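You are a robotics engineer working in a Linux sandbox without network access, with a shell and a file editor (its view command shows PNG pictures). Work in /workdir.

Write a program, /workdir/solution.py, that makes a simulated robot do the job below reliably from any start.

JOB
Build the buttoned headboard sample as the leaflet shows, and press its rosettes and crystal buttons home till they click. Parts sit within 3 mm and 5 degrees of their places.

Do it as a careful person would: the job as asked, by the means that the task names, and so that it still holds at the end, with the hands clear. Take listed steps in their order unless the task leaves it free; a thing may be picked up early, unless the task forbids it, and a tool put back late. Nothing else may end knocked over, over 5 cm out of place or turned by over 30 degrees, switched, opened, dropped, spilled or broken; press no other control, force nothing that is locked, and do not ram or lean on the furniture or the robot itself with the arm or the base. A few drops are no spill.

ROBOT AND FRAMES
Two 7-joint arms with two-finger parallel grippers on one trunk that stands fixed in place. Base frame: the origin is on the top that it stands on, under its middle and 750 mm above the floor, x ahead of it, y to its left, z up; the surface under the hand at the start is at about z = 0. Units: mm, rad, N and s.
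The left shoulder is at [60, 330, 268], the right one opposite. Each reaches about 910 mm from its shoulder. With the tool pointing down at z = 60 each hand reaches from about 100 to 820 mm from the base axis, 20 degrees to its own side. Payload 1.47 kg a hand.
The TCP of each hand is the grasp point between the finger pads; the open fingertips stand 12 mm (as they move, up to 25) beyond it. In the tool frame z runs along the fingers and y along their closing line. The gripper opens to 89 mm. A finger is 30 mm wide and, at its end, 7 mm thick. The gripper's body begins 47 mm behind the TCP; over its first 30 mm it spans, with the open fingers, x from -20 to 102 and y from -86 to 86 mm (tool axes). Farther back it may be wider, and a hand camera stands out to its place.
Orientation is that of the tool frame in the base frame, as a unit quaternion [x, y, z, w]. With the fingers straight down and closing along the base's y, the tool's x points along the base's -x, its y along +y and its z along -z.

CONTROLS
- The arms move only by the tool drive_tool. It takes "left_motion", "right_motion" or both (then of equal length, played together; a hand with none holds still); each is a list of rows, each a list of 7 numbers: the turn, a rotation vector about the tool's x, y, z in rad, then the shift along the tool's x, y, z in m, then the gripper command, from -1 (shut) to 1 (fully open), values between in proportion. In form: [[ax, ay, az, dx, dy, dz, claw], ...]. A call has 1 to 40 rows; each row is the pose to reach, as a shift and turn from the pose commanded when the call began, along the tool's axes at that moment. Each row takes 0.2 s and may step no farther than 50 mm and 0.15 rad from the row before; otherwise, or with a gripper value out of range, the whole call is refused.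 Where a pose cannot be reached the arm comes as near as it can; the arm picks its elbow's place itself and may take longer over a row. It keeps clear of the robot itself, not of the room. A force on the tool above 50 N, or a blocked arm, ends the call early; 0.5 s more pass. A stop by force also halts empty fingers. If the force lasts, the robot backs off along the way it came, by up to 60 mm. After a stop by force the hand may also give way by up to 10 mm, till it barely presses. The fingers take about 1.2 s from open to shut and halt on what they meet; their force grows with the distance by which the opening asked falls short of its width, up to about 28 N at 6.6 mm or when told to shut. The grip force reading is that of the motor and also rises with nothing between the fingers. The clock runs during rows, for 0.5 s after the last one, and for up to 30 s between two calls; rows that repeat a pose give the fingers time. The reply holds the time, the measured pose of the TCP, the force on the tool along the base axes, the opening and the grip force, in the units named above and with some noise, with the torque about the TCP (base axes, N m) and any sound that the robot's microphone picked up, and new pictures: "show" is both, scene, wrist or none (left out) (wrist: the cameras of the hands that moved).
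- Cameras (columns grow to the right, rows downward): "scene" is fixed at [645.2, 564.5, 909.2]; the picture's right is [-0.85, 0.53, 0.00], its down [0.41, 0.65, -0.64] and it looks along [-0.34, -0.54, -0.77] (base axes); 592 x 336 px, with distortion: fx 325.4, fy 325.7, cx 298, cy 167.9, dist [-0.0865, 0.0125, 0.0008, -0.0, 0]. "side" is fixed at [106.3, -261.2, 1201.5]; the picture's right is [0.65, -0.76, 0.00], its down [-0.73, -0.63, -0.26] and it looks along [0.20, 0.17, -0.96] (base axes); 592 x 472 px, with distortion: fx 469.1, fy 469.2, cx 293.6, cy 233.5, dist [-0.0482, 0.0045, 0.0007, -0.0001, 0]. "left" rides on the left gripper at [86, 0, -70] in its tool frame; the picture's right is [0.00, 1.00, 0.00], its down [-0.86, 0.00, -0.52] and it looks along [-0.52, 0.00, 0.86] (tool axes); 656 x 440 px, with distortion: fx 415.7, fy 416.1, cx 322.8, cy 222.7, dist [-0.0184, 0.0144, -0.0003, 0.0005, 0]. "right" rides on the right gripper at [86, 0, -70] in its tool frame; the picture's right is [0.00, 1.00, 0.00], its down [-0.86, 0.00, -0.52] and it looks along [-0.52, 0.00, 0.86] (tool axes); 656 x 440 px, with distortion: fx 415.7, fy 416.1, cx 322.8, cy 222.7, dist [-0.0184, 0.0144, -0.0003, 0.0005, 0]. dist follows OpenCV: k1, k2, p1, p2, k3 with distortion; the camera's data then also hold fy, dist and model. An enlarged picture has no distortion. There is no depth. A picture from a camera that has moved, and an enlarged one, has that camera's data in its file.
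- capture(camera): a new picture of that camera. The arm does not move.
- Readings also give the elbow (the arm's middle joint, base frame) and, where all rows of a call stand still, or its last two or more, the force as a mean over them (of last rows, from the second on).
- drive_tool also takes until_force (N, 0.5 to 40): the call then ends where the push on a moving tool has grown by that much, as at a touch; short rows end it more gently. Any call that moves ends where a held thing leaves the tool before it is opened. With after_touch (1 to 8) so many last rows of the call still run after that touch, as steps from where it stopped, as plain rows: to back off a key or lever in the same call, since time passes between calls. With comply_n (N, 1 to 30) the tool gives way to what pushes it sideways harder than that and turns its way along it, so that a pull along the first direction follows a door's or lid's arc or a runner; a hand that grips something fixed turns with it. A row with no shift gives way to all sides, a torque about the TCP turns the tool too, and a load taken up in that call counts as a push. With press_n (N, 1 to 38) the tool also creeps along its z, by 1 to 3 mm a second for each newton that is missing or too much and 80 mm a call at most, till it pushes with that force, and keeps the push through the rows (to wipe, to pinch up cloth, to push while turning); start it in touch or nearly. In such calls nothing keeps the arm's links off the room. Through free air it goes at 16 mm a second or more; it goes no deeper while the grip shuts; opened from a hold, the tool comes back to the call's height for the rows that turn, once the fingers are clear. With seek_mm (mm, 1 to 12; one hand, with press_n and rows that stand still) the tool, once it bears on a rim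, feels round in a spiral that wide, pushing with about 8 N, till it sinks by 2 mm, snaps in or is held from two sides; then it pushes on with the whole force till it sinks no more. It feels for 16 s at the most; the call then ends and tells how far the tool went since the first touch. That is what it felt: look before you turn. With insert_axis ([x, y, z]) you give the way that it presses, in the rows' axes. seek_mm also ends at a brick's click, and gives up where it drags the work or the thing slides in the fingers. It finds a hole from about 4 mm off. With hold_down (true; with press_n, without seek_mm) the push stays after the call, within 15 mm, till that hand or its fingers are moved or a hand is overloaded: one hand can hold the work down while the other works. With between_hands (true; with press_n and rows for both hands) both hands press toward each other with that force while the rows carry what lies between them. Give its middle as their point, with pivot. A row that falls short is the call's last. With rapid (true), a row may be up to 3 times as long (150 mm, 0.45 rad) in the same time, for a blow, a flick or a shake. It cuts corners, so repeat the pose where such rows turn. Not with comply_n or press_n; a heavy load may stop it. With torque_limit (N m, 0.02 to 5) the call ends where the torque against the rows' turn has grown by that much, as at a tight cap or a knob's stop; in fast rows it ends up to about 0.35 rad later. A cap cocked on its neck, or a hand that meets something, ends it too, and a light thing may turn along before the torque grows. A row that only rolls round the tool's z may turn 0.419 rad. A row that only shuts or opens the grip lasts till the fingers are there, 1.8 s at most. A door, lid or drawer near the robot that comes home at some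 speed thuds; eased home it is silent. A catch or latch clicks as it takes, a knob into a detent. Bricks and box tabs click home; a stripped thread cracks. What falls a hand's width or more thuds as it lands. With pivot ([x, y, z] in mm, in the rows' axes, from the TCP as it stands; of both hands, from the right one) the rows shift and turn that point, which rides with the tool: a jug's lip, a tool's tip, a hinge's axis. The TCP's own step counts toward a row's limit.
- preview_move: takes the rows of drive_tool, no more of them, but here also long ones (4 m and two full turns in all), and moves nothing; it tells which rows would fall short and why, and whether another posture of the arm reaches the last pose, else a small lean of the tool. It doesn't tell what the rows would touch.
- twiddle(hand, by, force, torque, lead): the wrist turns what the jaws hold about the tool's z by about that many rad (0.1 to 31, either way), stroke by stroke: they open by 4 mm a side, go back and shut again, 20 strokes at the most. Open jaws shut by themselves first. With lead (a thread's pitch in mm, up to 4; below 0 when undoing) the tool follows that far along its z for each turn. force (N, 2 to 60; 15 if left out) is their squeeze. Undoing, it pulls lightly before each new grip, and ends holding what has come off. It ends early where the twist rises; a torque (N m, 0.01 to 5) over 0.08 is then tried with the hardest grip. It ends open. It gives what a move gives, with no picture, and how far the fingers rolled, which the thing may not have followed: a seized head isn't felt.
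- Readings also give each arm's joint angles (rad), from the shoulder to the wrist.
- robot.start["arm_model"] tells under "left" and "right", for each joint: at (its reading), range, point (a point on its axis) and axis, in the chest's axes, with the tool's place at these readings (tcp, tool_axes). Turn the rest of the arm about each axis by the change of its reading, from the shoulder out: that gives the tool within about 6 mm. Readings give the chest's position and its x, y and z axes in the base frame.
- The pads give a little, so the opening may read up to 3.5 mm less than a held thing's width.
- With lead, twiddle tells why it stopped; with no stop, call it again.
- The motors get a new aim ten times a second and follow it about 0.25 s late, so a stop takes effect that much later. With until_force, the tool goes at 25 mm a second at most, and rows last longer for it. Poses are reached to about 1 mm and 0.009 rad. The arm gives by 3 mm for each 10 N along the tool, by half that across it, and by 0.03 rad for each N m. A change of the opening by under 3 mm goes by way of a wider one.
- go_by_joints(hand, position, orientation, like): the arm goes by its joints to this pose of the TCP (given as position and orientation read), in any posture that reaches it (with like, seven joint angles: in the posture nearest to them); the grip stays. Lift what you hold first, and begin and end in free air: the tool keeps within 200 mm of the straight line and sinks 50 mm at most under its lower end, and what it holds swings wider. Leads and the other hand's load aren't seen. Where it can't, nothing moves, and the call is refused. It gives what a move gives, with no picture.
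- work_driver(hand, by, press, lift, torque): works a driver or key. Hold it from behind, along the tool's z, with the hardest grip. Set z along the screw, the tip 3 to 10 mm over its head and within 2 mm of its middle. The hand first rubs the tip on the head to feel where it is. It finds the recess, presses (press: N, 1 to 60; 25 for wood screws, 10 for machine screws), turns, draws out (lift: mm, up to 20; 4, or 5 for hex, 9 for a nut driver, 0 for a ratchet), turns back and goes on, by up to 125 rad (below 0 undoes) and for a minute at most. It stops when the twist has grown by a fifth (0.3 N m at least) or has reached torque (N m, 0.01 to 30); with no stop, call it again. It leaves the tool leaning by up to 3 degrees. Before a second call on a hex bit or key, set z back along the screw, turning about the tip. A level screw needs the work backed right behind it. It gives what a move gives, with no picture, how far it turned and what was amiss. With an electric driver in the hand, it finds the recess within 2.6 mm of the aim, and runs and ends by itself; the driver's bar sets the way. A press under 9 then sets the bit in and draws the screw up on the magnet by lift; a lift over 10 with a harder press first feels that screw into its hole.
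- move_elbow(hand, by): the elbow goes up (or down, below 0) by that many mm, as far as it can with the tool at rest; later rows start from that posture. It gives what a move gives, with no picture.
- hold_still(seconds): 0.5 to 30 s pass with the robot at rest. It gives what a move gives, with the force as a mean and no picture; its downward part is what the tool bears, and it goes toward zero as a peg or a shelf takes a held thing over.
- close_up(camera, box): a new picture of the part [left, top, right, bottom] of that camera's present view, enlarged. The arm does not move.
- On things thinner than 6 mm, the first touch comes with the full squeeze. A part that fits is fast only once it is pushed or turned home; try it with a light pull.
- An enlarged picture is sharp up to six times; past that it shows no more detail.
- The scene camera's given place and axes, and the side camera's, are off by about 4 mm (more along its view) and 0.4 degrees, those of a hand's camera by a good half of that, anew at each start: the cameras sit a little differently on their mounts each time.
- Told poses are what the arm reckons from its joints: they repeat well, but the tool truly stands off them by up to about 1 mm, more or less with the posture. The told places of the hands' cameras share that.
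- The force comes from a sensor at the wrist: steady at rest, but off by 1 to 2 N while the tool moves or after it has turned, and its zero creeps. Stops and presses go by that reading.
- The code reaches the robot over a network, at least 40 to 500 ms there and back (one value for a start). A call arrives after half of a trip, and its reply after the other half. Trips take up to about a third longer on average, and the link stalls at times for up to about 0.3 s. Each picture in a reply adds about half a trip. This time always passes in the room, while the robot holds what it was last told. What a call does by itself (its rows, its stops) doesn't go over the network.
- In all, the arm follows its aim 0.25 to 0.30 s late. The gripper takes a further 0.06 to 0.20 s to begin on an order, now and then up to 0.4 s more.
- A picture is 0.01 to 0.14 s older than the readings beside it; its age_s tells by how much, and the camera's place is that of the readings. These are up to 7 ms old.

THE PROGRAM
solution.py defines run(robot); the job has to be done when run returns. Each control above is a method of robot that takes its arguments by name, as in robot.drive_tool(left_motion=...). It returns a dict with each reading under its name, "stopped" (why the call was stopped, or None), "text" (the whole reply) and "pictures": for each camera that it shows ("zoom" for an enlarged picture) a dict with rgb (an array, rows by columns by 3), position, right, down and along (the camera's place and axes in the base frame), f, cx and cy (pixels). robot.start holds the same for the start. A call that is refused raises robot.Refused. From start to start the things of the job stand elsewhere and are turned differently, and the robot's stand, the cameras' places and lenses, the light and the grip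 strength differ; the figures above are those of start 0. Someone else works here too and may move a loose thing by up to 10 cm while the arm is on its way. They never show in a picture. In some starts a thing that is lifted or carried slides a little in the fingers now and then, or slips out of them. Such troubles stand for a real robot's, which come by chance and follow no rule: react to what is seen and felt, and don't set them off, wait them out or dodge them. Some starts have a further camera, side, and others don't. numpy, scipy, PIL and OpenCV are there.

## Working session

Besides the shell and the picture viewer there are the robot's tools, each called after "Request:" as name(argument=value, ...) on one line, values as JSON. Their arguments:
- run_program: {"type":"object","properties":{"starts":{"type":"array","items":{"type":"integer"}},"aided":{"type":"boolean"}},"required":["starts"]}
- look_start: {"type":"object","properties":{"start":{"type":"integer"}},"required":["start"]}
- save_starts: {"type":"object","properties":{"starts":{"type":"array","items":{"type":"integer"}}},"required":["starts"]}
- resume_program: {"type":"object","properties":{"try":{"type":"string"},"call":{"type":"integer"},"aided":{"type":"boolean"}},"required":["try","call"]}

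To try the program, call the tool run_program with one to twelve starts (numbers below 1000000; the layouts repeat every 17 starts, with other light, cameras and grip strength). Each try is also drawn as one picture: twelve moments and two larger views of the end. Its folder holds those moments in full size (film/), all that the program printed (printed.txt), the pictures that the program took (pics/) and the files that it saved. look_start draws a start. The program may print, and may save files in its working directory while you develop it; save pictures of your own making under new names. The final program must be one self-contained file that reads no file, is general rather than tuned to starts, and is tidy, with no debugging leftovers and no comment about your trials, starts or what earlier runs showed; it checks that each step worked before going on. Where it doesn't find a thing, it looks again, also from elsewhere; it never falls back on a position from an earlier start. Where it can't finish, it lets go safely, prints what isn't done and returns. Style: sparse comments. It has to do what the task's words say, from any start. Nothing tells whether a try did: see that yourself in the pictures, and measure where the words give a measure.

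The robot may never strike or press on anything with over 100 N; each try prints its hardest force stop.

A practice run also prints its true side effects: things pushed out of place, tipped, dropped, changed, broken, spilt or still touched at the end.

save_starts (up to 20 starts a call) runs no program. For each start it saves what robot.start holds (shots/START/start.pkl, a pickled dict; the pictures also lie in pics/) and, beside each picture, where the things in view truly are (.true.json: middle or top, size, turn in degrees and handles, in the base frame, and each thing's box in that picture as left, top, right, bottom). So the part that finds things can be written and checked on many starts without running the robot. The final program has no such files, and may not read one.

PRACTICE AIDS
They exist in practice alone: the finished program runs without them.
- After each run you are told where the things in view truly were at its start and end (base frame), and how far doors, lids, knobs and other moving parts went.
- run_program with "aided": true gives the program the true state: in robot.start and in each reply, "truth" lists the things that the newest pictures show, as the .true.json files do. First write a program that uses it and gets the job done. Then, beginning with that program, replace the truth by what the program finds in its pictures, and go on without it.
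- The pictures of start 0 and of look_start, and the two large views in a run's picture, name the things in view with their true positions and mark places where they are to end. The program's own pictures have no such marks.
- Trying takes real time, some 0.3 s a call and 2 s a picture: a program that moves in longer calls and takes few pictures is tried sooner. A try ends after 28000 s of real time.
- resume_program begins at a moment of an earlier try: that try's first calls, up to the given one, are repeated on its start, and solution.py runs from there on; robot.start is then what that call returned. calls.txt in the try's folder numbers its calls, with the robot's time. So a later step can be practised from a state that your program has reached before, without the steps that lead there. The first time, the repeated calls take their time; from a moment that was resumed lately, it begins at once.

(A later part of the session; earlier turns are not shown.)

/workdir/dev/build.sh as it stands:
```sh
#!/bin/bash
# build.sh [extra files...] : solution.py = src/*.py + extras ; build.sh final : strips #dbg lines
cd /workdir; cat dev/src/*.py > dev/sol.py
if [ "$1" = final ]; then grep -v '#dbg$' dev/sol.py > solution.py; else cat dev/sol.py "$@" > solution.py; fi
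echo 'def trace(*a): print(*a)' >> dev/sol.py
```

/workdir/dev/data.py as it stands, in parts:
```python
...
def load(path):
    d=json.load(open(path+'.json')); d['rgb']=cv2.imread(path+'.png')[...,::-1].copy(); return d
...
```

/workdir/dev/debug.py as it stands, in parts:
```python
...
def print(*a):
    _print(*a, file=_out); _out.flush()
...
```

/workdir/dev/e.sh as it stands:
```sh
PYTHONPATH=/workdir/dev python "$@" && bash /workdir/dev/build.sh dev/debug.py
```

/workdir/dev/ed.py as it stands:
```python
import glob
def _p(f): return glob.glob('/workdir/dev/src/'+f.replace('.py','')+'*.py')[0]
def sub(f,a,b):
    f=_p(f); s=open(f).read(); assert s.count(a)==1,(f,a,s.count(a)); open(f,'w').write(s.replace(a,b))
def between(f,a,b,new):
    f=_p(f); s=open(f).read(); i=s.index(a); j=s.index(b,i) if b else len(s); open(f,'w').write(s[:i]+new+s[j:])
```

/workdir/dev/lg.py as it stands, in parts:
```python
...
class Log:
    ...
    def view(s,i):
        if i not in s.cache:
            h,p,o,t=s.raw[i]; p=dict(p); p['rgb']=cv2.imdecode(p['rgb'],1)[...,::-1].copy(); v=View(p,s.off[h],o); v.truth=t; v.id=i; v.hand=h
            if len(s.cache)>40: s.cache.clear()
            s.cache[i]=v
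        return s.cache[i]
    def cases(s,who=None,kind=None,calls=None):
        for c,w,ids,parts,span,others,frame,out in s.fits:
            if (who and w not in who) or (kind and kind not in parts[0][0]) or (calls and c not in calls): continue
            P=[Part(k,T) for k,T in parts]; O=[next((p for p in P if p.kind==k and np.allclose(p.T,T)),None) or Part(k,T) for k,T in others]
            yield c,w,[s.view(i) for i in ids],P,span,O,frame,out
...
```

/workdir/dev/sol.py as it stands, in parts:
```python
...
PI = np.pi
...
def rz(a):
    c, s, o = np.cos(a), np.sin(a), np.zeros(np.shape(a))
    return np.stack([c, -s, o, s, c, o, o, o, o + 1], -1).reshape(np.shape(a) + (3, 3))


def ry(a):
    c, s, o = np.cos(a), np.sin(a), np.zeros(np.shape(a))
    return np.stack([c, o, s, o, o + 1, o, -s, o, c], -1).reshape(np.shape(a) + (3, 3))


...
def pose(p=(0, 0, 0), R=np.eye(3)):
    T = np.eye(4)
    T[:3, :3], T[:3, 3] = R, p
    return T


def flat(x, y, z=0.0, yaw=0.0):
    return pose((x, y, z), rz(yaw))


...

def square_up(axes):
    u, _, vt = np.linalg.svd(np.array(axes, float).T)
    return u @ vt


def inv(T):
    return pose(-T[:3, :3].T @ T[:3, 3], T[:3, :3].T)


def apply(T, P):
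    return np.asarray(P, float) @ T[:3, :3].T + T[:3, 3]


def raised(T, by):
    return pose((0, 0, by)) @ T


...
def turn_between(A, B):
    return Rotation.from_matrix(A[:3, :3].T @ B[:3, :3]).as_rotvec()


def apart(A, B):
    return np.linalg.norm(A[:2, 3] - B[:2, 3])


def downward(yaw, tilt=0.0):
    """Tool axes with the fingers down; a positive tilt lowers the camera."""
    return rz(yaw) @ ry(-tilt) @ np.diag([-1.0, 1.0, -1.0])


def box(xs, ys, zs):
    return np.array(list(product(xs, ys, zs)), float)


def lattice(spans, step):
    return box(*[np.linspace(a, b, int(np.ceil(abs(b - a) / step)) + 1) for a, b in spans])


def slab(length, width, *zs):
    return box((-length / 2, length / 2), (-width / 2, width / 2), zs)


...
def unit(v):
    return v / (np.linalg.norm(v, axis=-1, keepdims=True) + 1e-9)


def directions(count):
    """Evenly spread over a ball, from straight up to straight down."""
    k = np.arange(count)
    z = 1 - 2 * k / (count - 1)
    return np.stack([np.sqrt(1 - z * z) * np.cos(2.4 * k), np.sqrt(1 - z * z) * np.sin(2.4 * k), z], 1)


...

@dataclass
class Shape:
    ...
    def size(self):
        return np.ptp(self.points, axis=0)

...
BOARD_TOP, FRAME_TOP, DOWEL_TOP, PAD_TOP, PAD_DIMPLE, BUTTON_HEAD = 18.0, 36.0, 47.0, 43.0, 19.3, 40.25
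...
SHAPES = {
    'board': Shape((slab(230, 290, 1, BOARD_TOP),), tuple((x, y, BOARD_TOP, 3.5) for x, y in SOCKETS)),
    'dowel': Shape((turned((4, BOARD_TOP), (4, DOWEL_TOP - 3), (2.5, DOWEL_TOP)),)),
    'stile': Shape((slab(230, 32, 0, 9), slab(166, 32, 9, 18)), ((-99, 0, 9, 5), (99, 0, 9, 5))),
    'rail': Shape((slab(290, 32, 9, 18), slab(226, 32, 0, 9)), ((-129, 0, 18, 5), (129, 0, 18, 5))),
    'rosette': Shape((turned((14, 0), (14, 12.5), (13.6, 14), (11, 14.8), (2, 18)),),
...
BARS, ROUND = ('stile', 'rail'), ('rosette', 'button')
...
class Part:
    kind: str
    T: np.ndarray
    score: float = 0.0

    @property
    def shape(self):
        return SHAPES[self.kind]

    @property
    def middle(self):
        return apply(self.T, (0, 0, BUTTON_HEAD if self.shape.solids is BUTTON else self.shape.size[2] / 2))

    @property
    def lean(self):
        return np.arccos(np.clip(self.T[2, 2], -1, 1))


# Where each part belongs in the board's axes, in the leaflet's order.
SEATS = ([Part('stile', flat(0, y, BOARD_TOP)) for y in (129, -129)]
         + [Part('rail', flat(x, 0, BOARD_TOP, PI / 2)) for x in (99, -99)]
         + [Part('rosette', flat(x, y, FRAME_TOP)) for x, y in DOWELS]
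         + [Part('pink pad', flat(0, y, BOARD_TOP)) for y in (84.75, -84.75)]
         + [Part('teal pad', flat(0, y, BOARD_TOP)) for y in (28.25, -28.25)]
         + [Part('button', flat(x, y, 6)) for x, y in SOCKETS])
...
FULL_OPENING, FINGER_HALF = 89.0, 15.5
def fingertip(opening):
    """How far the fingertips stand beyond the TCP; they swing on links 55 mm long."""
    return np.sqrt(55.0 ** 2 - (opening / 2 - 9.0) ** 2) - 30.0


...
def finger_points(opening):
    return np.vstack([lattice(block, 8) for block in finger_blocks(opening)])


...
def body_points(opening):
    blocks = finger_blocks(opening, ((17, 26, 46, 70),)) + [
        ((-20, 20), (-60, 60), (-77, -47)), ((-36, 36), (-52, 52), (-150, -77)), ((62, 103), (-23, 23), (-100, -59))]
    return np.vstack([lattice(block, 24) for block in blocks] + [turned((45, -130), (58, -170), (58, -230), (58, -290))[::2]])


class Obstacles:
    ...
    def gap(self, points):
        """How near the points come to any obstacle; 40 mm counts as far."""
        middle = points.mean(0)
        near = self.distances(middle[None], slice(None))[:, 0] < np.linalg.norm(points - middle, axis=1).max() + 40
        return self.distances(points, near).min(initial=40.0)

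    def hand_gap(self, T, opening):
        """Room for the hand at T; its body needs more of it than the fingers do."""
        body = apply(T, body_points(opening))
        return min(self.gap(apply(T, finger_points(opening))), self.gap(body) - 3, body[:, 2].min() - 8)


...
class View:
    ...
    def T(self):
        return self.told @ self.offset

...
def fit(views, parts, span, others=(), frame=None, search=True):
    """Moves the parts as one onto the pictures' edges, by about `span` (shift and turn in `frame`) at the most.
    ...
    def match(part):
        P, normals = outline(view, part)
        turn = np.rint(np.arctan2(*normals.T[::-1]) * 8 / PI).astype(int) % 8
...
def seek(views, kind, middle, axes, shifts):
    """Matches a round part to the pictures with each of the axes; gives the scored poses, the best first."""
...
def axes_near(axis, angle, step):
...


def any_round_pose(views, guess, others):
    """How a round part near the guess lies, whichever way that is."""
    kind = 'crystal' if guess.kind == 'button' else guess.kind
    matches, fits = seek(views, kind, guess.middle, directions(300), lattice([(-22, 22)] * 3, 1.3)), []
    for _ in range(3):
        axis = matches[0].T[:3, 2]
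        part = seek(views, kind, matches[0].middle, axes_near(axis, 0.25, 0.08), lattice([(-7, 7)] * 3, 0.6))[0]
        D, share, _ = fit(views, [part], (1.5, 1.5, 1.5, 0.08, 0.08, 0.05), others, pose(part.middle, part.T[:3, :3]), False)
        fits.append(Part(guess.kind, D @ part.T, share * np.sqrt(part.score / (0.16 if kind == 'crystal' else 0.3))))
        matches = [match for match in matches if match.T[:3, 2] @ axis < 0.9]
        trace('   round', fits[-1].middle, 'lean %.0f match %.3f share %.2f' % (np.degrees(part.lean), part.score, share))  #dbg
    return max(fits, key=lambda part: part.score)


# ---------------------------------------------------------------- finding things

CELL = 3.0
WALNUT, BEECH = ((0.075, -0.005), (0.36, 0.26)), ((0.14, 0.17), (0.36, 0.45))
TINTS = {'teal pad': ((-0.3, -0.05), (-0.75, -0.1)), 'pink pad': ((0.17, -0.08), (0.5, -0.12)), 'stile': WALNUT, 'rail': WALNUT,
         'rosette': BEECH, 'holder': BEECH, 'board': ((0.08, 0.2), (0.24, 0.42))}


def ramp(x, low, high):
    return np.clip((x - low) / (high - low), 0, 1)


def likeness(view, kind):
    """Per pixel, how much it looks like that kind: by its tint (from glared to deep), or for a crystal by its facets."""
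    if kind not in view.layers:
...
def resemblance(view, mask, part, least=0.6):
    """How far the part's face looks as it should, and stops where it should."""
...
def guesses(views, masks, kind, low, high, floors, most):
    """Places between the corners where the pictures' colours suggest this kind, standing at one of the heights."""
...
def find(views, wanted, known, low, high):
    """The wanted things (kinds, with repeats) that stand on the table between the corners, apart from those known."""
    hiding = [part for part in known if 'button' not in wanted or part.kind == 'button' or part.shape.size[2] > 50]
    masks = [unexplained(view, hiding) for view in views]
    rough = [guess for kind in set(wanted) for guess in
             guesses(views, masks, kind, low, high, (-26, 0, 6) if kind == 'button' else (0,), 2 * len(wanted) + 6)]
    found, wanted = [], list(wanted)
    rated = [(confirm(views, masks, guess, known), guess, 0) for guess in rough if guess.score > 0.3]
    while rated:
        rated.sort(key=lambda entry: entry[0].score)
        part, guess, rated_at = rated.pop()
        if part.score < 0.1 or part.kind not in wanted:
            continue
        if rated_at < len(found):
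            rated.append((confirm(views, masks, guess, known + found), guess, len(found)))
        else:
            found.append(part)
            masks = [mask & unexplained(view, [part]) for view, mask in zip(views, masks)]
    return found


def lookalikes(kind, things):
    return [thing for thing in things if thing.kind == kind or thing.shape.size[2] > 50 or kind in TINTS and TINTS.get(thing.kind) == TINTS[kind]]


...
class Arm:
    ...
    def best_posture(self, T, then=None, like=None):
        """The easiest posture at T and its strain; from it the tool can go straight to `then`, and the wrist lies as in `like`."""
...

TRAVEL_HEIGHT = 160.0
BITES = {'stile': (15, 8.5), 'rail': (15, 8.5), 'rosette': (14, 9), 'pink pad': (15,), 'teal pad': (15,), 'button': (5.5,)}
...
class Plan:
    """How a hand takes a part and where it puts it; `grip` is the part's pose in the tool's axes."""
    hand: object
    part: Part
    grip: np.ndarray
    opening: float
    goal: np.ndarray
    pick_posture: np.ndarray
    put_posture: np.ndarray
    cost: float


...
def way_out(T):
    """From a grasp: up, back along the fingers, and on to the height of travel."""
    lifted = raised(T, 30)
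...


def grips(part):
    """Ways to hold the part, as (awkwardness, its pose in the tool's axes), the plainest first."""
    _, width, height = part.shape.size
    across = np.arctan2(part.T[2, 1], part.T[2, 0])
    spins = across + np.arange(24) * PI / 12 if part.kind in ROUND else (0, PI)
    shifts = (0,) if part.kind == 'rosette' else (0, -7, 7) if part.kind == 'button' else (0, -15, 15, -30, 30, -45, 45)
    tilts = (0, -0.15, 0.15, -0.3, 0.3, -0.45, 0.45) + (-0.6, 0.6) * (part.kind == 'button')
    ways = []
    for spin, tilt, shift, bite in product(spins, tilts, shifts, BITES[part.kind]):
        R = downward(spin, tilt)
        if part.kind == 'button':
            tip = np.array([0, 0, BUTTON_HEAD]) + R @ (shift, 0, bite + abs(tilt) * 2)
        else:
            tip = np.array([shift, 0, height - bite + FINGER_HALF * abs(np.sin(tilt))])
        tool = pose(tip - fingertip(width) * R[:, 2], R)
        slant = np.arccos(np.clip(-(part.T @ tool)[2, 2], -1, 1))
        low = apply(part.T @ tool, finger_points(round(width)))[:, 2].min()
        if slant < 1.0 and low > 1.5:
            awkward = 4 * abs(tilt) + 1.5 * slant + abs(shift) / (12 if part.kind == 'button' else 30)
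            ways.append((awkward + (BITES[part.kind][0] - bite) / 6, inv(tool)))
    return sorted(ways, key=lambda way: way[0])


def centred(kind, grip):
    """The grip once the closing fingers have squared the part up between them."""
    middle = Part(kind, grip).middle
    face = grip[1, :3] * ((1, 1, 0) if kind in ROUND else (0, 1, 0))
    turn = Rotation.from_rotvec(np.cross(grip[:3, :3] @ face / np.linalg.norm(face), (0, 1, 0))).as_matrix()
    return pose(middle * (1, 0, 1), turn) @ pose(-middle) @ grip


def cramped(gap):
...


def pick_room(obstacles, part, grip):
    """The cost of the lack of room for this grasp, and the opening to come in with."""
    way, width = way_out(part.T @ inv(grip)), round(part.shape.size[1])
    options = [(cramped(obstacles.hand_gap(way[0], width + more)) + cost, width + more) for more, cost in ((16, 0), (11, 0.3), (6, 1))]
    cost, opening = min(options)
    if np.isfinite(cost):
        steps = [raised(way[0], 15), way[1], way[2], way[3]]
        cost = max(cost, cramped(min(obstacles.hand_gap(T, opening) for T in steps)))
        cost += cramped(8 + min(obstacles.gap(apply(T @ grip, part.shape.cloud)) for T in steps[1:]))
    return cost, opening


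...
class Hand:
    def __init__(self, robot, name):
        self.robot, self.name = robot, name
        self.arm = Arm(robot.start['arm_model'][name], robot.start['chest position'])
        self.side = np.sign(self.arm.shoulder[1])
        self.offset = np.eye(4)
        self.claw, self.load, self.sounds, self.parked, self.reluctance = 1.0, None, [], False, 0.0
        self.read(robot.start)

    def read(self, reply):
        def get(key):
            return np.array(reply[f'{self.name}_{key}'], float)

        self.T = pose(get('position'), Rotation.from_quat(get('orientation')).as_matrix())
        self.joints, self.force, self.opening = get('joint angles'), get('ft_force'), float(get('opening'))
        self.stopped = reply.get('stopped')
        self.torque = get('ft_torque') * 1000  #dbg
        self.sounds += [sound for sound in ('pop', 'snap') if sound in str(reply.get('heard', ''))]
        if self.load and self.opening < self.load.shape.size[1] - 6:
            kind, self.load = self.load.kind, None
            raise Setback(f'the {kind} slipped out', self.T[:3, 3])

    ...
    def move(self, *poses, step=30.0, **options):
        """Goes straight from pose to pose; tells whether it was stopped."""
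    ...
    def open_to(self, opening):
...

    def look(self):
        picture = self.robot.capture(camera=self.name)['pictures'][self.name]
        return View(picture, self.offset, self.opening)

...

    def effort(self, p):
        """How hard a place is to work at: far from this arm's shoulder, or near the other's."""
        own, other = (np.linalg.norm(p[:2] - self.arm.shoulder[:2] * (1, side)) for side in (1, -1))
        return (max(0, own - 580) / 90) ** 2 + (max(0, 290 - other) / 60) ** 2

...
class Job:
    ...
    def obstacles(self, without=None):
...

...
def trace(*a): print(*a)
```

```bash
cd /workdir/dev
cat > /tmp/e1.py <<'E'
from ed import *
sub('a_', '''def square_up(axes):''', '''def least_turn(a, b):
    """The turn that takes the direction a to b."""
    axis = np.cross(a, b)
    return Rotation.from_rotvec(unit(axis) * np.arctan2(np.linalg.norm(axis), np.dot(a, b))).as_matrix()


def square_up(axes):''')
sub('b_', '''    score: float = 0.0

''', '''    score: float = 0.0
    studied: bool = False

''')
sub('b_', '''        return np.arccos(np.clip(self.T[2, 2], -1, 1))
''', '''        return np.arccos(np.clip(self.T[2, 2], -1, 1))

    @property
    def lowest(self):
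        return apply(self.T, self.shape.points)[:, 2].min()

    def moved(self, middle, turn=np.eye(3)):
        return Part(self.kind, pose(middle, turn) @ pose(-self.middle) @ self.T, self.score, self.studied)
''')
between('e_', 'def any_round_pose', None, '''def any_round_pose(views, guess, others):
    """How a round part near the guess lies, whichever way that is."""
    kind, shifts = 'crystal' if guess.kind == 'button' else guess.kind, lattice([(-22, 22)] * 3, 1.3)
    for twin in (other for other in others if other.kind == guess.kind):
        shifts = shifts[np.linalg.norm(guess.middle + shifts - twin.middle, axis=1) > 18]
    matches, fits = seek(views, kind, guess.middle, directions(300), shifts), []
    for _ in range(3):
        axis = matches[0].T[:3, 2]
        part = seek(views, kind, matches[0].middle, axes_near(axis, 0.25, 0.08), lattice([(-7, 7)] * 3, 0.6))[0]
        D, share, _ = fit(views, [part], (1.5, 1.5, 1.5, 0.08, 0.08, 0.05), others, pose(part.middle, part.T[:3, :3]), False)
        fits.append(Part(guess.kind, D @ part.T, share * np.sqrt(part.score / (0.16 if kind == 'crystal' else 0.3))))
        matches = [match for match in matches if match.T[:3, 2] @ axis < 0.9]
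        trace('   round', fits[-1].middle, 'lean %.0f match %.3f share %.2f' % (np.degrees(part.lean), part.score, share))  #dbg
    return max(fits, key=lambda part: part.score)


def follow_button(view, button, axes, shifts, others=()):
    """The button as one picture shows it, with one of the axes and shifts; scored by its facets' match."""
    seen = seek([view], 'crystal', button.middle, axes, shifts)[0]
    rays = pose(seen.middle, least_turn((0, 0, 1), unit(view.T[:3, 3] - seen.middle)))
    D, share, count = fit([view], [seen], (0.5, 0.5, 0, 0.05, 0.05, 0.05), others, rays, False)
    seen = Part('button', D @ seen.T, seen.score)
    trace('   follow', seen.middle - button.middle, 'turn %.3f match %.3f share %.2f n %d' % (np.arccos(min(1, seen.T[:3, 2] @ button.T[:3, 2])), seen.score, share, count))  #dbg
    turn = least_turn(button.T[:3, 2], seen.T[:3, 2]) if button.T[:3, 2] @ seen.T[:3, 2] < np.cos(0.05) else np.eye(3)
    return Part('button', button.moved(seen.middle, turn).T, seen.score)


''')
E
bash e.sh /tmp/e1.py
cat > t26.py <<'E'
from lg import *
import time
sol.trace=lambda *a: out.append(' '.join(str(x) for x in a))
np.set_printoptions(precision=1,suppress=True)
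for run in sys.argv[2:]:
    L=Log(run)
    for c,w,V,P,span,O,frame,(D,q,n) in L.cases([sys.argv[1]],'button'):
        out=[]; t=time.time(); b=P[0]; v=V[0]
        if w=='locate':
            s=follow_button(v,b,axes_near(b.T[:3,2],0.55,0.08),lattice(((-8,8),(-8,8),(0,0)),0.5),O)
            neg=follow_button(v,b.moved(b.middle+v.tool[:3,0]*(1,1,0)*30),axes_near(b.T[:3,2],0.55,0.08),lattice(((-8,8),(-8,8),(0,0)),0.5),O)
            print(run,c,'z %.0f h %.0f'%(b.T[2,3],v.tool[2,3]),out[0],'old %.2f'%q,'d',s.middle-Part('button',D@b.T).middle,'alike %.2f'%resemblance(v,v.clear,s,0.2),'neg %.3f %.2f'%(neg.score,resemblance(v,v.clear,neg,0.2)),'%.1fs'%(time.time()-t),flush=True)
        else:
            across=v.tool[:3,1]
            axes=Rotation.from_rotvec(np.outer(np.arange(-0.6,0.61,0.04),across)).apply(b.T[:3,2])
            s=follow_button(v,b,axes,box(np.zeros(1),np.arange(-1,1.1,.5),np.arange(-7,2.1,.5))@frame[:3,:3].T)
            print(run,c,out[0],'old %.2f'%q,turn_between(b.T,D@b.T)*1000,'%.1fs'%(time.time()-t),flush=True)
E
(python t26.py locate 017_start1 017_start2 017_start12 > a.txt 2>&1 &  python t26.py check_grip 017_start1 017_start2 017_start5 017_start12 > b.txt 2>&1; wait); cut -c1-200 a.txt b.txt
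```

```text
017_start1 445 z 0 h 160    follow [ 1.6 -0.5  0.1] turn 0.033 match 0.226 share 0.60 n 364 old 0.47 d [ 0.7 -0.5  0.1] alike 1.00 neg 0.030 0.00 2.9s
017_start1 448 z 0 h 90    follow [ 1.  -0.7  0. ] turn 0.004 match 0.229 share 0.70 n 408 old 0.69 d [-0. -0.  0.] alike 0.93 neg 0.023 0.01 4.2s
017_start1 480 z 0 h 160    follow [-1.3  0.7 -0.1] turn 0.021 match 0.226 share 0.67 n 362 old 0.60 d [ 0.1  0.  -0.1] alike 0.99 neg 0.033 0.00 2.1s
017_start1 483 z 0 h 90    follow [0.1 0.1 0.1] turn 0.005 match 0.221 share 0.68 n 408 old 0.63 d [-0.  -0.   0.1] alike 0.98 neg 0.032 0.00 2.2s
017_start1 512 z 0 h 160    follow [ 0.1 -0.8  0. ] turn 0.026 match 0.252 share 0.71 n 361 old 0.62 d [-0. -0.  0.] alike 0.99 neg 0.039 0.06 2.3s
017_start1 515 z 0 h 90    follow [-0.1  0.3 -0.1] turn 0.002 match 0.262 share 0.73 n 409 old 0.76 d [ 0.1  0.  -0.1] alike 0.94 neg 0.047 0.01 2.4s
017_start1 546 z 0 h 160    follow [-0.7 -0.6 -0.1] turn 0.025 match 0.262 share 0.63 n 361 old 0.57 d [-0.2  0.3 -0.1] alike 0.99 neg 0.121 0.02 2.5s
017_start1 549 z 0 h 90    follow [-0.1  0.5  0. ] turn 0.005 match 0.271 share 0.73 n 409 old 0.70 d [-0.  0.  0.] alike 0.97 neg 0.111 0.01 2.3s
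017_start1 580 z 0 h 160    follow [-1.2 -1.  -0.1] turn 0.015 match 0.246 share 0.69 n 362 old 0.63 d [ 0.1 -0.1 -0.1] alike 0.99 neg 0.029 0.00 2.4s
017_start1 583 z 0 h 89    follow [-0.1  0.1 -0.1] turn 0.006 match 0.224 share 0.64 n 409 old 0.53 d [ 0.1 -0.1 -0.1] alike 0.95 neg 0.028 0.00 2.4s
017_start1 610 z 0 h 160    follow [ 1.1 -0.   0. ] turn 0.003 match 0.222 share 0.58 n 361 old 0.44 d [0.1 0.  0. ] alike 0.96 neg 0.030 0.00 2.3s
017_start1 613 z 0 h 89    follow [ 0.  -0.2 -0. ] turn 0.004 match 0.238 share 0.69 n 410 old 0.00 d [ 0.  -0.2 -0. ] alike 0.97 neg 0.030 0.00 2.4s
017_start1 628 z 0 h 160    follow [-1.1 -0.  -0. ] turn 0.047 match 0.208 share 0.53 n 365 old 0.42 d [ 0.4  0.7 -0. ] alike 0.91 neg 0.028 0.00 2.0s
017_start1 631 z 0 h 90    follow [1.  0.2 0. ] turn 0.009 match 0.254 share 0.65 n 410 old 0.00 d [1.  0.2 0. ] alike 0.97 neg 0.032 0.00 2.1s
017_start1 646 z 0 h 160    follow [-0.  -0.1 -0. ] turn 0.003 match 0.220 share 0.61 n 362 old 0.49 d [ 0.2 -0.1 -0. ] alike 0.89 neg 0.034 0.00 2.5s
017_start1 649 z 0 h 89    follow [ 0.  -0.2 -0.1] turn 0.003 match 0.250 share 0.67 n 411 old 0.63 d [ 0.1  0.  -0.1] alike 0.93 neg 0.028 0.00 2.5s
017_start1 676 z 0 h 160    follow [ 1.1 -0.6 -0.1] turn 0.018 match 0.259 share 0.70 n 370 old 0.78 d [-0.1 -0.  -0.1] alike 0.99 neg 0.125 0.00 2.3s
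017_start1 679 z 0 h 89    follow [0.5 0.1 0. ] turn 0.018 match 0.264 share 0.71 n 416 old 0.70 d [0.1 0.  0. ] alike 0.92 neg 0.063 0.01 2.2s
017_start1 707 z 0 h 160    follow [-1.1  0.1 -0.1] turn 0.017 match 0.221 share 0.61 n 363 old 0.59 d [ 0.1 -0.  -0.1] alike 0.96 neg 0.026 0.00 1.9s
017_start1 710 z 0 h 90    follow [ 0.  -0.1  0. ] turn 0.009 match 0.228 share 0.60 n 409 old 0.53 d [ 0. -0.  0.] alike 0.97 neg 0.037 0.00 2.0s
017_start2 439 z 0 h 160    follow [-1.  0. -0.] turn 0.074 match 0.184 share 0.52 n 365 old 0.34 d [ 0.  -0.6 -0. ] alike 0.97 neg 0.036 0.01 2.1s
017_start2 457 z 0 h 159    follow [-1.   0.2 -0. ] turn 0.014 match 0.220 share 0.56 n 367 old 0.43 d [-0.  0. -0.] alike 0.99 neg 0.029 0.00 2.6s
017_start2 460 z 0 h 90    follow [-0. -0. -0.] turn 0.008 match 0.206 share 0.50 n 420 old 0.36 d [ 0.1 -0.  -0. ] alike 0.94 neg 0.027 0.01 2.0s
017_start2 476 z 0 h 160    follow [ 0.5 -0.7 -0.1] turn 0.029 match 0.227 share 0.60 n 361 old 0.59 d [-0.   0.2 -0.1] alike 0.96 neg 0.043 0.00 2.1s
017_start2 479 z 0 h 90    follow [-0.3 -0.3  0.2] turn 0.008 match 0.231 share 0.60 n 409 old 0.55 d [-0.1 -0.1  0.2] alike 0.94 neg 0.037 0.01 2.1s
017_start2 506 z 0 h 160    follow [ 0.4  0.4 -0. ] turn 0.019 match 0.205 share 0.54 n 364 old 0.39 d [ 0.1 -0.  -0. ] alike 0.99 neg 0.022 0.00 1.9s
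017_start2 521 z 0 h 159    follow [-1.   0.6 -0. ] turn 0.008 match 0.221 share 0.60 n 366 old 0.48 d [ 0.1 -0.  -0. ] alike 0.99 neg 0.033 0.00 1.8s
017_start2 524 z 0 h 89    follow [-0.4 -0.1  0.1] turn 0.010 match 0.203 share 0.57 n 416 old 0.00 d [-0.4 -0.1  0.1] alike 0.93 neg 0.023 0.00 2.0s
017_start2 538 z 0 h 160    follow [-0.3  0.3  0. ] turn 0.010 match 0.224 share 0.59 n 363 old 0.49 d [-0.1  0.1  0. ] alike 0.97 neg 0.033 0.00 2.6s
017_start2 541 z 0 h 89    follow [-0.1 -0.2 -0.1] turn 0.005 match 0.237 share 0.62 n 412 old 0.62 d [ 0.1  0.1 -0.1] alike 0.94 neg 0.034 0.00 2.5s
017_start2 569 z 0 h 160    follow [-0.5 -0.  -0. ] turn 0.015 match 0.232 share 0.57 n 364 old 0.60 d [-0.  0. -0.] alike 0.84 neg 0.045 0.00 2.2s
017_start2 572 z 0 h 90    follow [-0.2  0.1 -0.1] turn 0.008 match 0.205 share 0.56 n 411 old 0.49 d [ 0.1  0.  -0.1] alike 0.90 neg 0.042 0.00 2.2s
017_start2 605 z 0 h 160    follow [-0.  -0.5 -0. ] turn 0.008 match 0.236 share 0.65 n 365 old 0.62 d [ 0.  -0.1 -0. ] alike 0.98 neg 0.038 0.00 2.0s
017_start2 608 z 0 h 89    follow [-0.1  0.  -0. ] turn 0.011 match 0.232 share 0.61 n 413 old 0.58 d [ 0.1 -0.1 -0. ] alike 0.93 neg 0.033 0.00 2.2s
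017_start2 641 z 0 h 160    follow [-1.1  0.8  0.1] turn 0.016 match 0.220 share 0.67 n 372 old 0.68 d [-0.1 -0.   0.1] alike 1.00 neg 0.097 0.01 2.9s
017_start2 644 z 0 h 88    follow [ 0.5 -0.2 -0. ] turn 0.010 match 0.219 share 0.68 n 419 old 0.69 d [ 0.  0. -0.] alike 0.97 neg 0.056 0.01 2.7s
017_start2 667 z 0 h 160    follow [-0.3  0.1  0.2] turn 0.004 match 0.204 share 0.66 n 380 old 0.62 d [0.1 0.  0.2] alike 1.00 neg 0.068 0.01 2.3s
017_start2 670 z 0 h 89    follow [0.8 0.1 0.2] turn 0.008 match 0.229 share 0.62 n 419 old 0.63 d [0.3 0.1 0.2] alike 0.88 neg 0.052 0.03 2.2s
017_start2 697 z 0 h 160    follow [-6.  -1.9  0. ] turn 0.431 match 0.269 share 0.74 n 360 old 0.76 d [ 0.6 -0.1  0. ] alike 1.00 neg 0.073 0.00 2.1s
017_start2 700 z 0 h 88    follow [-0.6  0.1 -0.1] turn 0.381 match 0.283 share 0.67 n 403 old 0.76 d [-0.4  0.  -0.1] alike 0.81 neg 0.067 0.00 2.7s
017_start12 501 z 0 h 160    follow [-0.5 -0.7 -0.1] turn 0.015 match 0.215 share 0.58 n 366 old 0.51 d [ 0.   0.1 -0.1] alike 0.95 neg 0.039 0.01 2.5s
017_start12 504 z 0 h 90    follow [ 0.1 -0.3 -0.1] turn 0.022 match 0.199 share 0.53 n 416 old 0.38 d [-0.1  0.1 -0.1] alike 0.97 neg 0.032 0.11 3.1s
017_start12 564 z 0 h 160    follow [ 0.1 -0.1 -0. ] turn 0.007 match 0.239 share 0.62 n 365 old 0.54 d [-0.1  0.1 -0. ] alike 0.99 neg 0.035 0.00 3.4s
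017_start12 567 z 0 h 89    follow [-0.2 -0.6 -0.1] turn 0.007 match 0.233 share 0.66 n 415 old 0.60 d [ 0.   0.1 -0.1] alike 0.99 neg 0.039 0.00 3.1s
017_start12 595 z 0 h 160    follow [-1.6  0.5 -0. ] turn 0.030 match 0.225 share 0.56 n 365 old 0.44 d [-0.1 -0.  -0. ] alike 0.97 neg 0.046 0.04 2.7s
017_start12 598 z 0 h 89    follow [-0.5 -0.2  0. ] turn 0.007 match 0.217 share 0.61 n 415 old 0.52 d [-0.1  0.   0. ] alike 0.97 neg 0.029 0.09 2.6s
017_start12 625 z 0 h 160    follow [-0.2 -0.2 -0.1] turn 0.038 match 0.219 share 0.57 n 365 old 0.38 d [-0.   0.1 -0.1] alike 0.97 neg 0.045 0.01 2.5s
017_start12 639 z 0 h 160    follow [-1.3  0.1 -0.1] turn 0.015 match 0.221 share 0.54 n 365 old 0.48 d [ 0.6  0.1 -0.1] alike 0.98 neg 0.054 0.03 3.2s
017_start12 642 z 0 h 89    follow [ 0.4  0.1 -0.1] turn 0.004 match 0.233 share 0.71 n 415 old 0.69 d [ 0.  -0.  -0.1] alike 0.94 neg 0.056 0.00 4.0s
017_start12 676 z 0 h 160    follow [ 0.9 -0.6 -0.1] turn 0.053 match 0.221 share 0.56 n 360 old 0.38 d [ 0.1 -0.  -0.1] alike 0.97 neg 0.047 0.01 3.1s
017_start12 690 z 0 h 160    follow [ 0.9  1.  -0. ] turn 0.029 match 0.217 share 0.61 n 366 old 0.53 d [ 0.2  0.1 -0. ] alike 0.96 neg 0.046 0.08 3.8s
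017_start12 693 z 0 h 89    follow [-0. -0. -0.] turn 0.002 match 0.229 share 0.68 n 415 old 0.63 d [-0.  0. -0.] alike 0.96 neg 0.050 0.28 3.1s
017_start12 724 z 0 h 159    follow [-0.2 -1.3 -0.1] turn 0.001 match 0.196 share 0.60 n 360 old 0.56 d [ 0.1 -0.1 -0.1] alike 0.79 neg 0.026 0.00 2.6s
017_start12 727 z 0 h 90    follow [-0. -0. -0.] turn 0.020 match 0.233 share 0.63 n 407 old 0.58 d [ 0.1 -0.  -0. ] alike 0.86 neg 0.027 0.00 3.2s
017_start12 755 z 0 h 160    follow [0.6 1.4 0. ] turn 0.030 match 0.245 share 0.61 n 365 old 0.00 d [0.6 1.4 0. ] alike 0.98 neg 0.059 0.04 3.0s
017_start12 773 z 0 h 160    follow [-1.8 -1.4 -0.2] turn 0.022 match 0.255 share 0.62 n 361 old 0.00 d [-1.8 -1.4 -0.2] alike 0.98 neg 0.064 0.04 3.1s
017_start12 832 z 0 h 160    follow [-0.8 -0.6  0.1] turn 0.021 match 0.238 share 0.62 n 366 old 0.50 d [-0.2 -0.   0.1] alike 1.00 neg 0.070 0.04 2.6s
017_start12 835 z 0 h 89    follow [-0.6 -0.3  0. ] turn 0.005 match 0.242 share 0.63 n 415 old 0.61 d [-0.1 -0.   0. ] alike 0.98 neg 0.059 0.10 2.8s
017_start12 868 z 0 h 166    follow [-1.7 -1.7 -0.1] turn 0.037 match 0.205 share 0.59 n 359 old 0.51 d [ 0.   0.  -0.1] alike 0.97 neg 0.028 0.00 2.4s
017_start12 871 z 0 h 89    follow [-0.2 -0.1 -0.1] turn 0.026 match 0.211 share 0.60 n 408 old 0.53 d [ 0.3  0.1 -0.1] alike 0.85 neg 0.036 0.00 2.4s
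017_start1 456    follow [-0.1  0.1 -1.4] turn 0.018 match 0.200 share 0.69 n 344 old 0.86 [ -7.1 -29.2  -0.1] 0.3s
017_start1 490    follow [-0.   0.2 -0.1] turn 0.001 match 0.201 share 0.68 n 346 old 0.76 [ -0.7 -10.6   0. ] 0.3s
017_start1 522    follow [-0.2 -0.  -0.9] turn 0.011 match 0.229 share 0.68 n 343 old 0.77 [ -7.9 -20.    0. ] 0.3s
017_start1 556    follow [-0.1 -0.1 -0.1] turn 0.005 match 0.215 share 0.69 n 338 old 0.75 [ 8.3 -2.6  0. ] 0.3s
017_start1 590    follow [ 0.2  0.2 -1.2] turn 0.007 match 0.189 share 0.67 n 346 old 0.69 [-5.3 -9.5  0. ] 0.3s
017_start1 656    follow [-0.3  0.2 -0.7] turn 0.003 match 0.195 share 0.65 n 339 old 0.77 [-8.5 -6.4 -0. ] 0.3s
017_start1 687    follow [ 0.1 -0.1  0.4] turn 0.008 match 0.192 share 0.62 n 333 old 0.64 [-4.6  8.  -0. ] 0.3s
017_start1 717    follow [-0.1  0.1 -0.1] turn 0.023 match 0.201 share 0.69 n 340 old 0.71 [-22.1   3.4  -0. ] 0.3s
017_start2 486    follow [-0.1  0.1 -0.9] turn 0.022 match 0.221 share 0.68 n 342 old 0.79 [15.8 16.  -0. ] 0.3s
017_start2 548    follow [ 0.1  0.1 -0. ] turn 0.009 match 0.232 share 0.61 n 341 old 0.65 [30.   4.9 -0.1] 0.3s
017_start2 580    follow [ 0.  -0.1 -0. ] turn 0.011 match 0.222 share 0.65 n 339 old 0.67 [-5.2 -9.7 -0. ] 0.3s
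017_start2 617    follow [ 0.4 -0.2 -4.2] turn 0.006 match 0.170 share 0.72 n 349 old 0.66 [ 2.6 12.8 -0. ] 0.3s
017_start2 651    follow [-0.2 -0.1 -0.1] turn 0.022 match 0.216 share 0.70 n 351 old 0.80 [-21.2  15.9  -0. ] 0.3s
017_start2 677    follow [ 0.2  0.  -0.7] turn 0.020 match 0.210 share 0.63 n 340 old 0.60 [ 7.5 25.  -0.1] 0.3s
017_start2 707    follow [-0.1 -0.2 -1.4] turn 0.378 match 0.178 share 0.54 n 331 old 0.48 [ 6.9 22.2 -0. ] 0.3s
017_start5 428    follow [-0.1  0.1 -0. ] turn 0.012 match 0.188 share 0.72 n 346 old 0.67 [-2.  11.3  0. ] 0.3s
017_start5 455    follow [ 0.1  0.  -0.9] turn 0.012 match 0.196 share 0.66 n 338 old 0.71 [-6.3 -9.6 -0. ] 0.4s
017_start5 489    follow [-0. -0. -1.] turn 0.009 match 0.206 share 0.71 n 358 old 0.70 [14.7 -4.4 -0. ] 0.4s
017_start5 551    follow [-0.1  0.  -1.1] turn 0.008 match 0.225 share 0.68 n 355 old 0.68 [ -8.7 -13.7   0. ] 0.4s
017_start5 582    follow [0.  0.2 0.4] turn 0.009 match 0.213 share 0.64 n 346 old 0.75 [24.9 -3.7  0. ] 0.4s
017_start5 612    follow [ 0.1 -0.2 -0.8] turn 0.015 match 0.187 share 0.66 n 349 old 0.71 [ 16.1 -10.5   0. ] 0.4s
017_start5 642    follow [-0.2  0.1 -1.3] turn 0.017 match 0.219 share 0.69 n 355 old 0.75 [ -0.9 -15.3   0. ] 0.3s
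017_start5 672    follow [-0.2 -0.1 -0.3] turn 0.004 match 0.197 share 0.62 n 340 old 0.67 [ 3.6 -8.4  0. ] 0.2s
017_start12 574    follow [-0.1 -0.2 -1. ] turn 0.011 match 0.200 share 0.68 n 351 old 0.79 [ 12.  -11.5   0. ] 0.2s
017_start12 605    follow [ 0.1 -0.2 -0.9] turn 0.005 match 0.191 share 0.64 n 344 old 0.70 [ -5.5 -11.5  -0. ] 0.3s
017_start12 651    follow [ 0.1  0.2 -1. ] turn 0.026 match 0.198 share 0.59 n 347 old 0.69 [-28.4 -22.2   0. ] 0.2s
017_start12 700    follow [-0.   0.2 -0.9] turn 0.008 match 0.201 share 0.63 n 344 old 0.62 [12.3 -4.3 -0. ] 0.3s
017_start12 734    follow [0.1 0.2 0.1] turn 0.034 match 0.185 share 0.63 n 345 old 0.71 [33.   7.4  0.1] 0.3s
017_start12 842    follow [-0.  -0.2 -1.1] turn 0.030 match 0.193 share 0.68 n 345 old 0.74 [ -3.  -33.7   0. ] 0.3s
017_start12 880    follow [-0.2 -0.2  0.5] turn 0.030 match 0.188 share 0.67 n 339 old 0.62 [21.3 24.5  0. ] 0.2s
```

```bash
cd /workdir/dev; cat > /tmp/e1.py <<'E'
from ed import *
sub('f_', '''    rough = [guess for kind in set(wanted) for guess in
             guesses(views, masks, kind, low, high, (-26, 0, 6) if kind == 'button' else (0,), 2 * len(wanted) + 6)]
''', '''    rough = [guess for kind in set(wanted) for guess in guesses(views, masks, kind, low, high, (0,), 2 * len(wanted) + 6)]
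''')
sub('f_', '''    return [thing for thing in things if thing.kind == kind or thing.shape.size[2] > 50 or kind in TINTS and TINTS.get(thing.kind) == TINTS[kind]]
''', '''    """The things that could be taken for this kind, or that are tall enough to hide it."""
    return [thing for thing in things if thing.shape.size[2] > 50 or TINTS.get(thing.kind, thing.kind) == TINTS.get(kind, kind)]
''')
between('h_', 'TRAVEL_HEIGHT', '@dataclass', '''TRAVEL_HEIGHT, STEEPEST = 160.0, 1.2
BITES = {'stile': (15, 8.5), 'rail': (15, 8.5), 'rosette': (14, 9), 'pink pad': (15,), 'teal pad': (15,), 'button': (5.5,)}
# Where a fallen part can be held (height along its axis, width), and the leans that it can be laid down with (lean, cost).
HOLDS = {'button': ((BUTTON_HEAD, 30), (10, 6)), 'rosette': ((7, 28),)}
RESTS = {'button': ((0, 0.5), (1.24, 0), (1.4, 0.3), (1.57, 0.8), (2.57, 5)), 'rosette': ((0, 0), (0.4, 0.3), (1.5, 3), (PI, 6))}
# How high the fingers must stay at a seat, and how far over it a part begins to go in.
SURFACE = {'stile': BOARD_TOP, 'rail': BOARD_TOP, 'rosette': FRAME_TOP, 'pink pad': FRAME_TOP, 'teal pad': PAD_TOP - 1,
           'button': PAD_TOP}
ENTRY = {'stile': 29, 'rail': 20, 'rosette': 11, 'pink pad': 18, 'teal pad': 23, 'button': 33}


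''')
sub('h_', '''    opening: float
    goal: np.ndarray
    pick_posture: np.ndarray
    put_posture: np.ndarray
    cost: float
''', '''    width: int
    opening: float
    posture: np.ndarray
    cost: float
''')
sub('h_', '"""How a hand takes a part and where it puts it; `grip`', '"""How a hand takes a part; `grip`')
between('h_', 'def grips(part)', 'def centred', '''def slant(T):
    return np.arccos(np.clip(-T[2, 2], -1, 1))


def lowest_finger(T, *openings):
    return min(apply(T, finger_points(round(opening)))[:, 2].min() for opening in openings)


def plain_grips(part):
    """Ways to hold a part from its top, as (awkwardness, the tool's pose in the part's axes, width)."""
    _, width, height = np.round(part.shape.size)
    across = np.arctan2(part.T[2, 1], part.T[2, 0])
    spins = across + np.arange(24) * PI / 12 if part.kind in ROUND else (0, PI)
    shifts = (0,) if part.kind == 'rosette' else (0, -7, 7) if part.kind == 'button' else (0, -15, 15, -30, 30, -45, 45)
    tilts = (0, -0.15, 0.15, -0.3, 0.3, -0.45, 0.45) + (-0.6, 0.6) * (part.kind == 'button')
    for spin, tilt, shift, bite in product(spins, tilts, shifts, BITES[part.kind]):
        R = downward(spin, tilt)
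        if part.kind == 'button':
            tip = np.array([0, 0, BUTTON_HEAD]) + R @ (shift, 0, bite + abs(tilt) * 2)
        else:
            tip = np.array([shift, 0, height - bite + FINGER_HALF * abs(np.sin(tilt))])
        tool = pose(tip - fingertip(width) * R[:, 2], R)
        if slant(part.T @ tool) < 1.0 and lowest_finger(part.T @ tool, width) > 1.5:
            awkward = 4 * abs(tilt) + 1.5 * slant(part.T @ tool) + abs(shift) / (12 if part.kind == 'button' else 30)
            yield awkward + (BITES[part.kind][0] - bite) / 6, tool, width


def fallen_grips(part):
    """The same for a round part on its side or its head."""
    across, floor = np.arctan2(part.T[2, 1], part.T[2, 0]), min(part.lowest, 1) if part.lowest < 5 else part.lowest - 3
    for spin, tilt, (height, width) in product(across + np.arange(24) * PI / 12, np.arange(-21, 21) * 0.15, HOLDS[part.kind]):
        R, on_stem = downward(spin, tilt), width < 10
        T = part.T @ pose(R=R)
        if slant(T) > STEEPEST or abs(T[2, 1]) > 0.55 or on_stem and abs(tilt) < 1.2:
            continue
        bite = 6 + 8 * max(0, -np.cos(tilt)) ** 3 if on_stem else 5.5
        for shift in (0, -3, 3, -6, 6, -9, 9):
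            tool = pose((0, 0, height) + R @ (shift, 0, bite - fingertip(width)), R)
            if lowest_finger(part.T @ tool, width, width + 16) > max(floor, 0) + 1.5:
                yield 2 * slant(T) + 2 * abs(T[2, 1]) + abs(shift) / 9 + 0.5 * on_stem, tool, width
                break


''')
between('h_', 'def pick_room', None, '''def pick_room(obstacles, part, grip, width):
    """The cost of the lack of room for this grasp, and the opening to come in with."""
    way = way_out(part.T @ inv(grip))
    options = [(cramped(obstacles.hand_gap(way[0], width + more)) + cost, width + more) for more, cost in ((16, 0), (11, 0.3), (6, 1))]
    cost, opening = min(options)
    if np.isfinite(cost):
        steps = [raised(way[0], 15), way[1], way[2], way[3]]
        cost = max(cost, cramped(min(obstacles.hand_gap(T, opening) for T in steps)))
        cost += cramped(8 + min(obstacles.gap(apply(T @ grip, part.shape.cloud)) for T in steps[1:]))
    return cost, opening


def put_choice(arm, like, obstacles, grip, width, goals, limit=np.inf):
    """The cheapest of the goals (cost, pose) for a part held like this: (cost, pose, posture)."""
    best = (np.inf, None, None)
    for cost, goal in sorted(goals, key=lambda goal: goal[0]):
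        if cost < min(best[0] - 0.3, limit):
            way = way_out(goal @ inv(grip))
            posture, strain = arm.best_posture(way[-1], way[0], like)
            if strain < 6 and cost + strain < best[0]:
                cost += strain + cramped(min(obstacles.hand_gap(T, width + 10) for T in way))
                best = min(best, (cost, goal, posture), key=lambda option: option[0])
    return best


def best_plan(hands, part, pick_obstacles, put_obstacles, goals, barred):
    """The cheapest way to bring the part to one of the poses that goals(grip, width) offers, or None."""
    best, fallen = None, part.kind in ROUND and part.lean > 0.6
    for awkward, tool, width in sorted((fallen_grips if fallen else plain_grips)(part), key=lambda way: way[0]):
        T, grip = part.T @ tool, inv(tool)
        offered = goals(grip, width) if awkward < (best.cost if best else 16) else []
        for hand in hands if offered else ():
            limit = best.cost - 0.1 if best else 16
            failed = [np.linalg.norm(turn_between(T, U)) for other, U in barred if other is hand and apart(T, U) < 25]
            if min(failed, default=PI) < 0.35:
                continue
            posture, strain = hand.arm.best_posture(way_out(T)[-1], T)
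            cost = awkward + strain + 0.3 * hand.parked + hand.effort(part.middle) / 2 + 1.2 * len(failed)
            if strain > 6 or cost + min(goal[0] for goal in offered) > limit:
                continue
            room, opening = pick_room(pick_obstacles, part, grip, width)
            cost += room + put_choice(hand.arm, posture, put_obstacles, grip, width, offered, limit - cost - room)[0]
            if cost < limit:
                best = Plan(hand, part, grip, width, opening, posture, cost)
    return best


def release_height(kind, T, width):
    """How high over its seat a part is let go, if the tool is at T with the part home."""
    return max(SURFACE[kind] + 1 - lowest_finger(T, width), 2.5 if kind in ROUND else -1)


def seat_goals(board, seat):
    """A seat's poses that look alike; those are cheap in which the camera hangs over the board's inside."""
    poses = [board.T @ seat.T @ flat(0, 0, 0, spin) for spin in (np.arange(12) * PI / 6 if seat.kind in ROUND else (0, PI))]
    inward = board.T[:2, 3] - poses[0][:2, 3]

    def goals(grip, width):
        release = release_height(seat.kind, poses[0] @ inv(grip), width)
        if slant(inv(grip)) > 0.8 or release > ENTRY[seat.kind] - 3:
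            return []
        if seat.kind not in ROUND:
            return [(0.0, T) for T in poses]
        return [(0.7 * abs(0.3 + (T @ inv(grip))[:2, 0] @ inward / 160) + 0.8 * max(0, release - 8), T) for T in poses]
    return goals


def rest_goals(hands, obstacles, kind, spots):
    """Poses on free spots of the table in which a part can be laid down, to be taken anew."""
    length, width, _ = SHAPES[kind].size
    ground, places = slab(length + 40, width + 60, 5, 30), {}
    for lean, cost in RESTS.get(kind, ((0, 0),)):
        options = []
        for (x, y), yaw in product(spots, np.arange(12) * PI / 6):
            again = pose((x, y, 30), downward(yaw, -min(lean, 1.05) * (lean > 0.6)))
            room = min(obstacles.gap(apply(flat(x, y, 0, yaw), lattice(zip(ground.min(0), ground.max(0)), 20))),
                       obstacles.hand_gap(raised(again, 10), 44))
            if room > 3:
                strains = sorted(min(hand.arm.best_posture(way_out(again)[-1], again)[1], 6) for hand in hands)
                options.append((cost + cramped(room / 2) + strains[0] + 0.15 * strains[1], flat(x, y, 0, yaw)))
        places[lean] = sorted(options, key=lambda option: option[0])[:30]

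    def goals(grip, held):
        offered = []
        for lean, side in product(places, (-1, 1)):
            lying = Part(kind, pose(R=ry(lean) @ rz(side * PI / 2 - np.arctan2(grip[1, 1], grip[1, 0]))))
            lying = lying.moved((0, 0, lying.middle[2] - lying.lowest))
            drop = max(0, 1.5 - lowest_finger(lying.T @ inv(grip), held))
            T = raised(lying.T, drop) @ inv(grip)
            if drop < 11 and slant(T) < STEEPEST and apply(T, body_points(44))[:, 2].min() > 10:
                offered += [(cost + 0.15 * drop + slant(T), place @ T @ grip) for cost, place in places[lean]]
        return offered
    return goals


''')
# hand
sub('i_', '''    def __init__(self, robot, name):
        self.robot, self.name = robot, name
''', '''    """One arm and its gripper; `load` is the part that it holds, in the tool's axes, and `width` how thick it is there."""

    def __init__(self, robot, name, sounds):
        self.robot, self.name, self.sounds = robot, name, sounds
''')
sub('i_', "        self.claw, self.load, self.sounds, self.parked, self.reluctance = 1.0, None, [], False, 0.0\n", "        self.claw, self.load, self.width, self.parked = 1.0, None, 0, False\n")
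sub('i_', "self.opening < self.load.shape.size[1] - 6:", "self.opening < max(self.width - 6, 0.3 * self.width):")
sub('i_', "    def look(self):", '''    def release(self):
        self.load = None
        self.open_to(self.width + 10)
        self.move(raised(self.T, 20), step=5)
        self.move(raised(self.T, 60))

    def lay_down(self):
        """Goes straight down till the load rests on what is there, and lets go."""
        drop = min(apply(self.T @ self.load.T, self.load.shape.points)[:, 2].min() + 1.5, lowest_finger(self.T, self.width) - 1.5)
        self.move(raised(self.T, -drop), step=max(2, drop / 35), until_force=4)
        self.release()

    def look(self):''')
sub('i_', "    def effort(self, p):", '''    def bed(self, floor, outward):
        """Pushes a bar home that is on its dowels, bearing outward on them so that the laps clear each other."""
        for out, along in ((2, 0), (1.5, 1.2), (1, -2.4), (1.5, 1.2), (-3, 0)):
            lifted = raised(self.T, 2.5)
            aside = pose(out * outward + along * np.cross(outward, (0, 0, 1))) @ lifted
            self.move(lifted, aside, raised(aside, floor - aside[2, 3]), step=1, until_force=12)
            trace('   bed %.1f' % (self.T[2, 3] - floor), self.T[:2, 3] - lifted[:2, 3], self.force, self.stopped)  #dbg
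            if self.T[2, 3] < floor + 2.5:
                return True
        return False

    def effort(self, p):''')
E
bash e.sh /tmp/e1.py; python - <<'E'
import scipy,numpy; print(scipy.__version__, numpy.__version__)
E
```

```text
1.16.1 2.3.5
```

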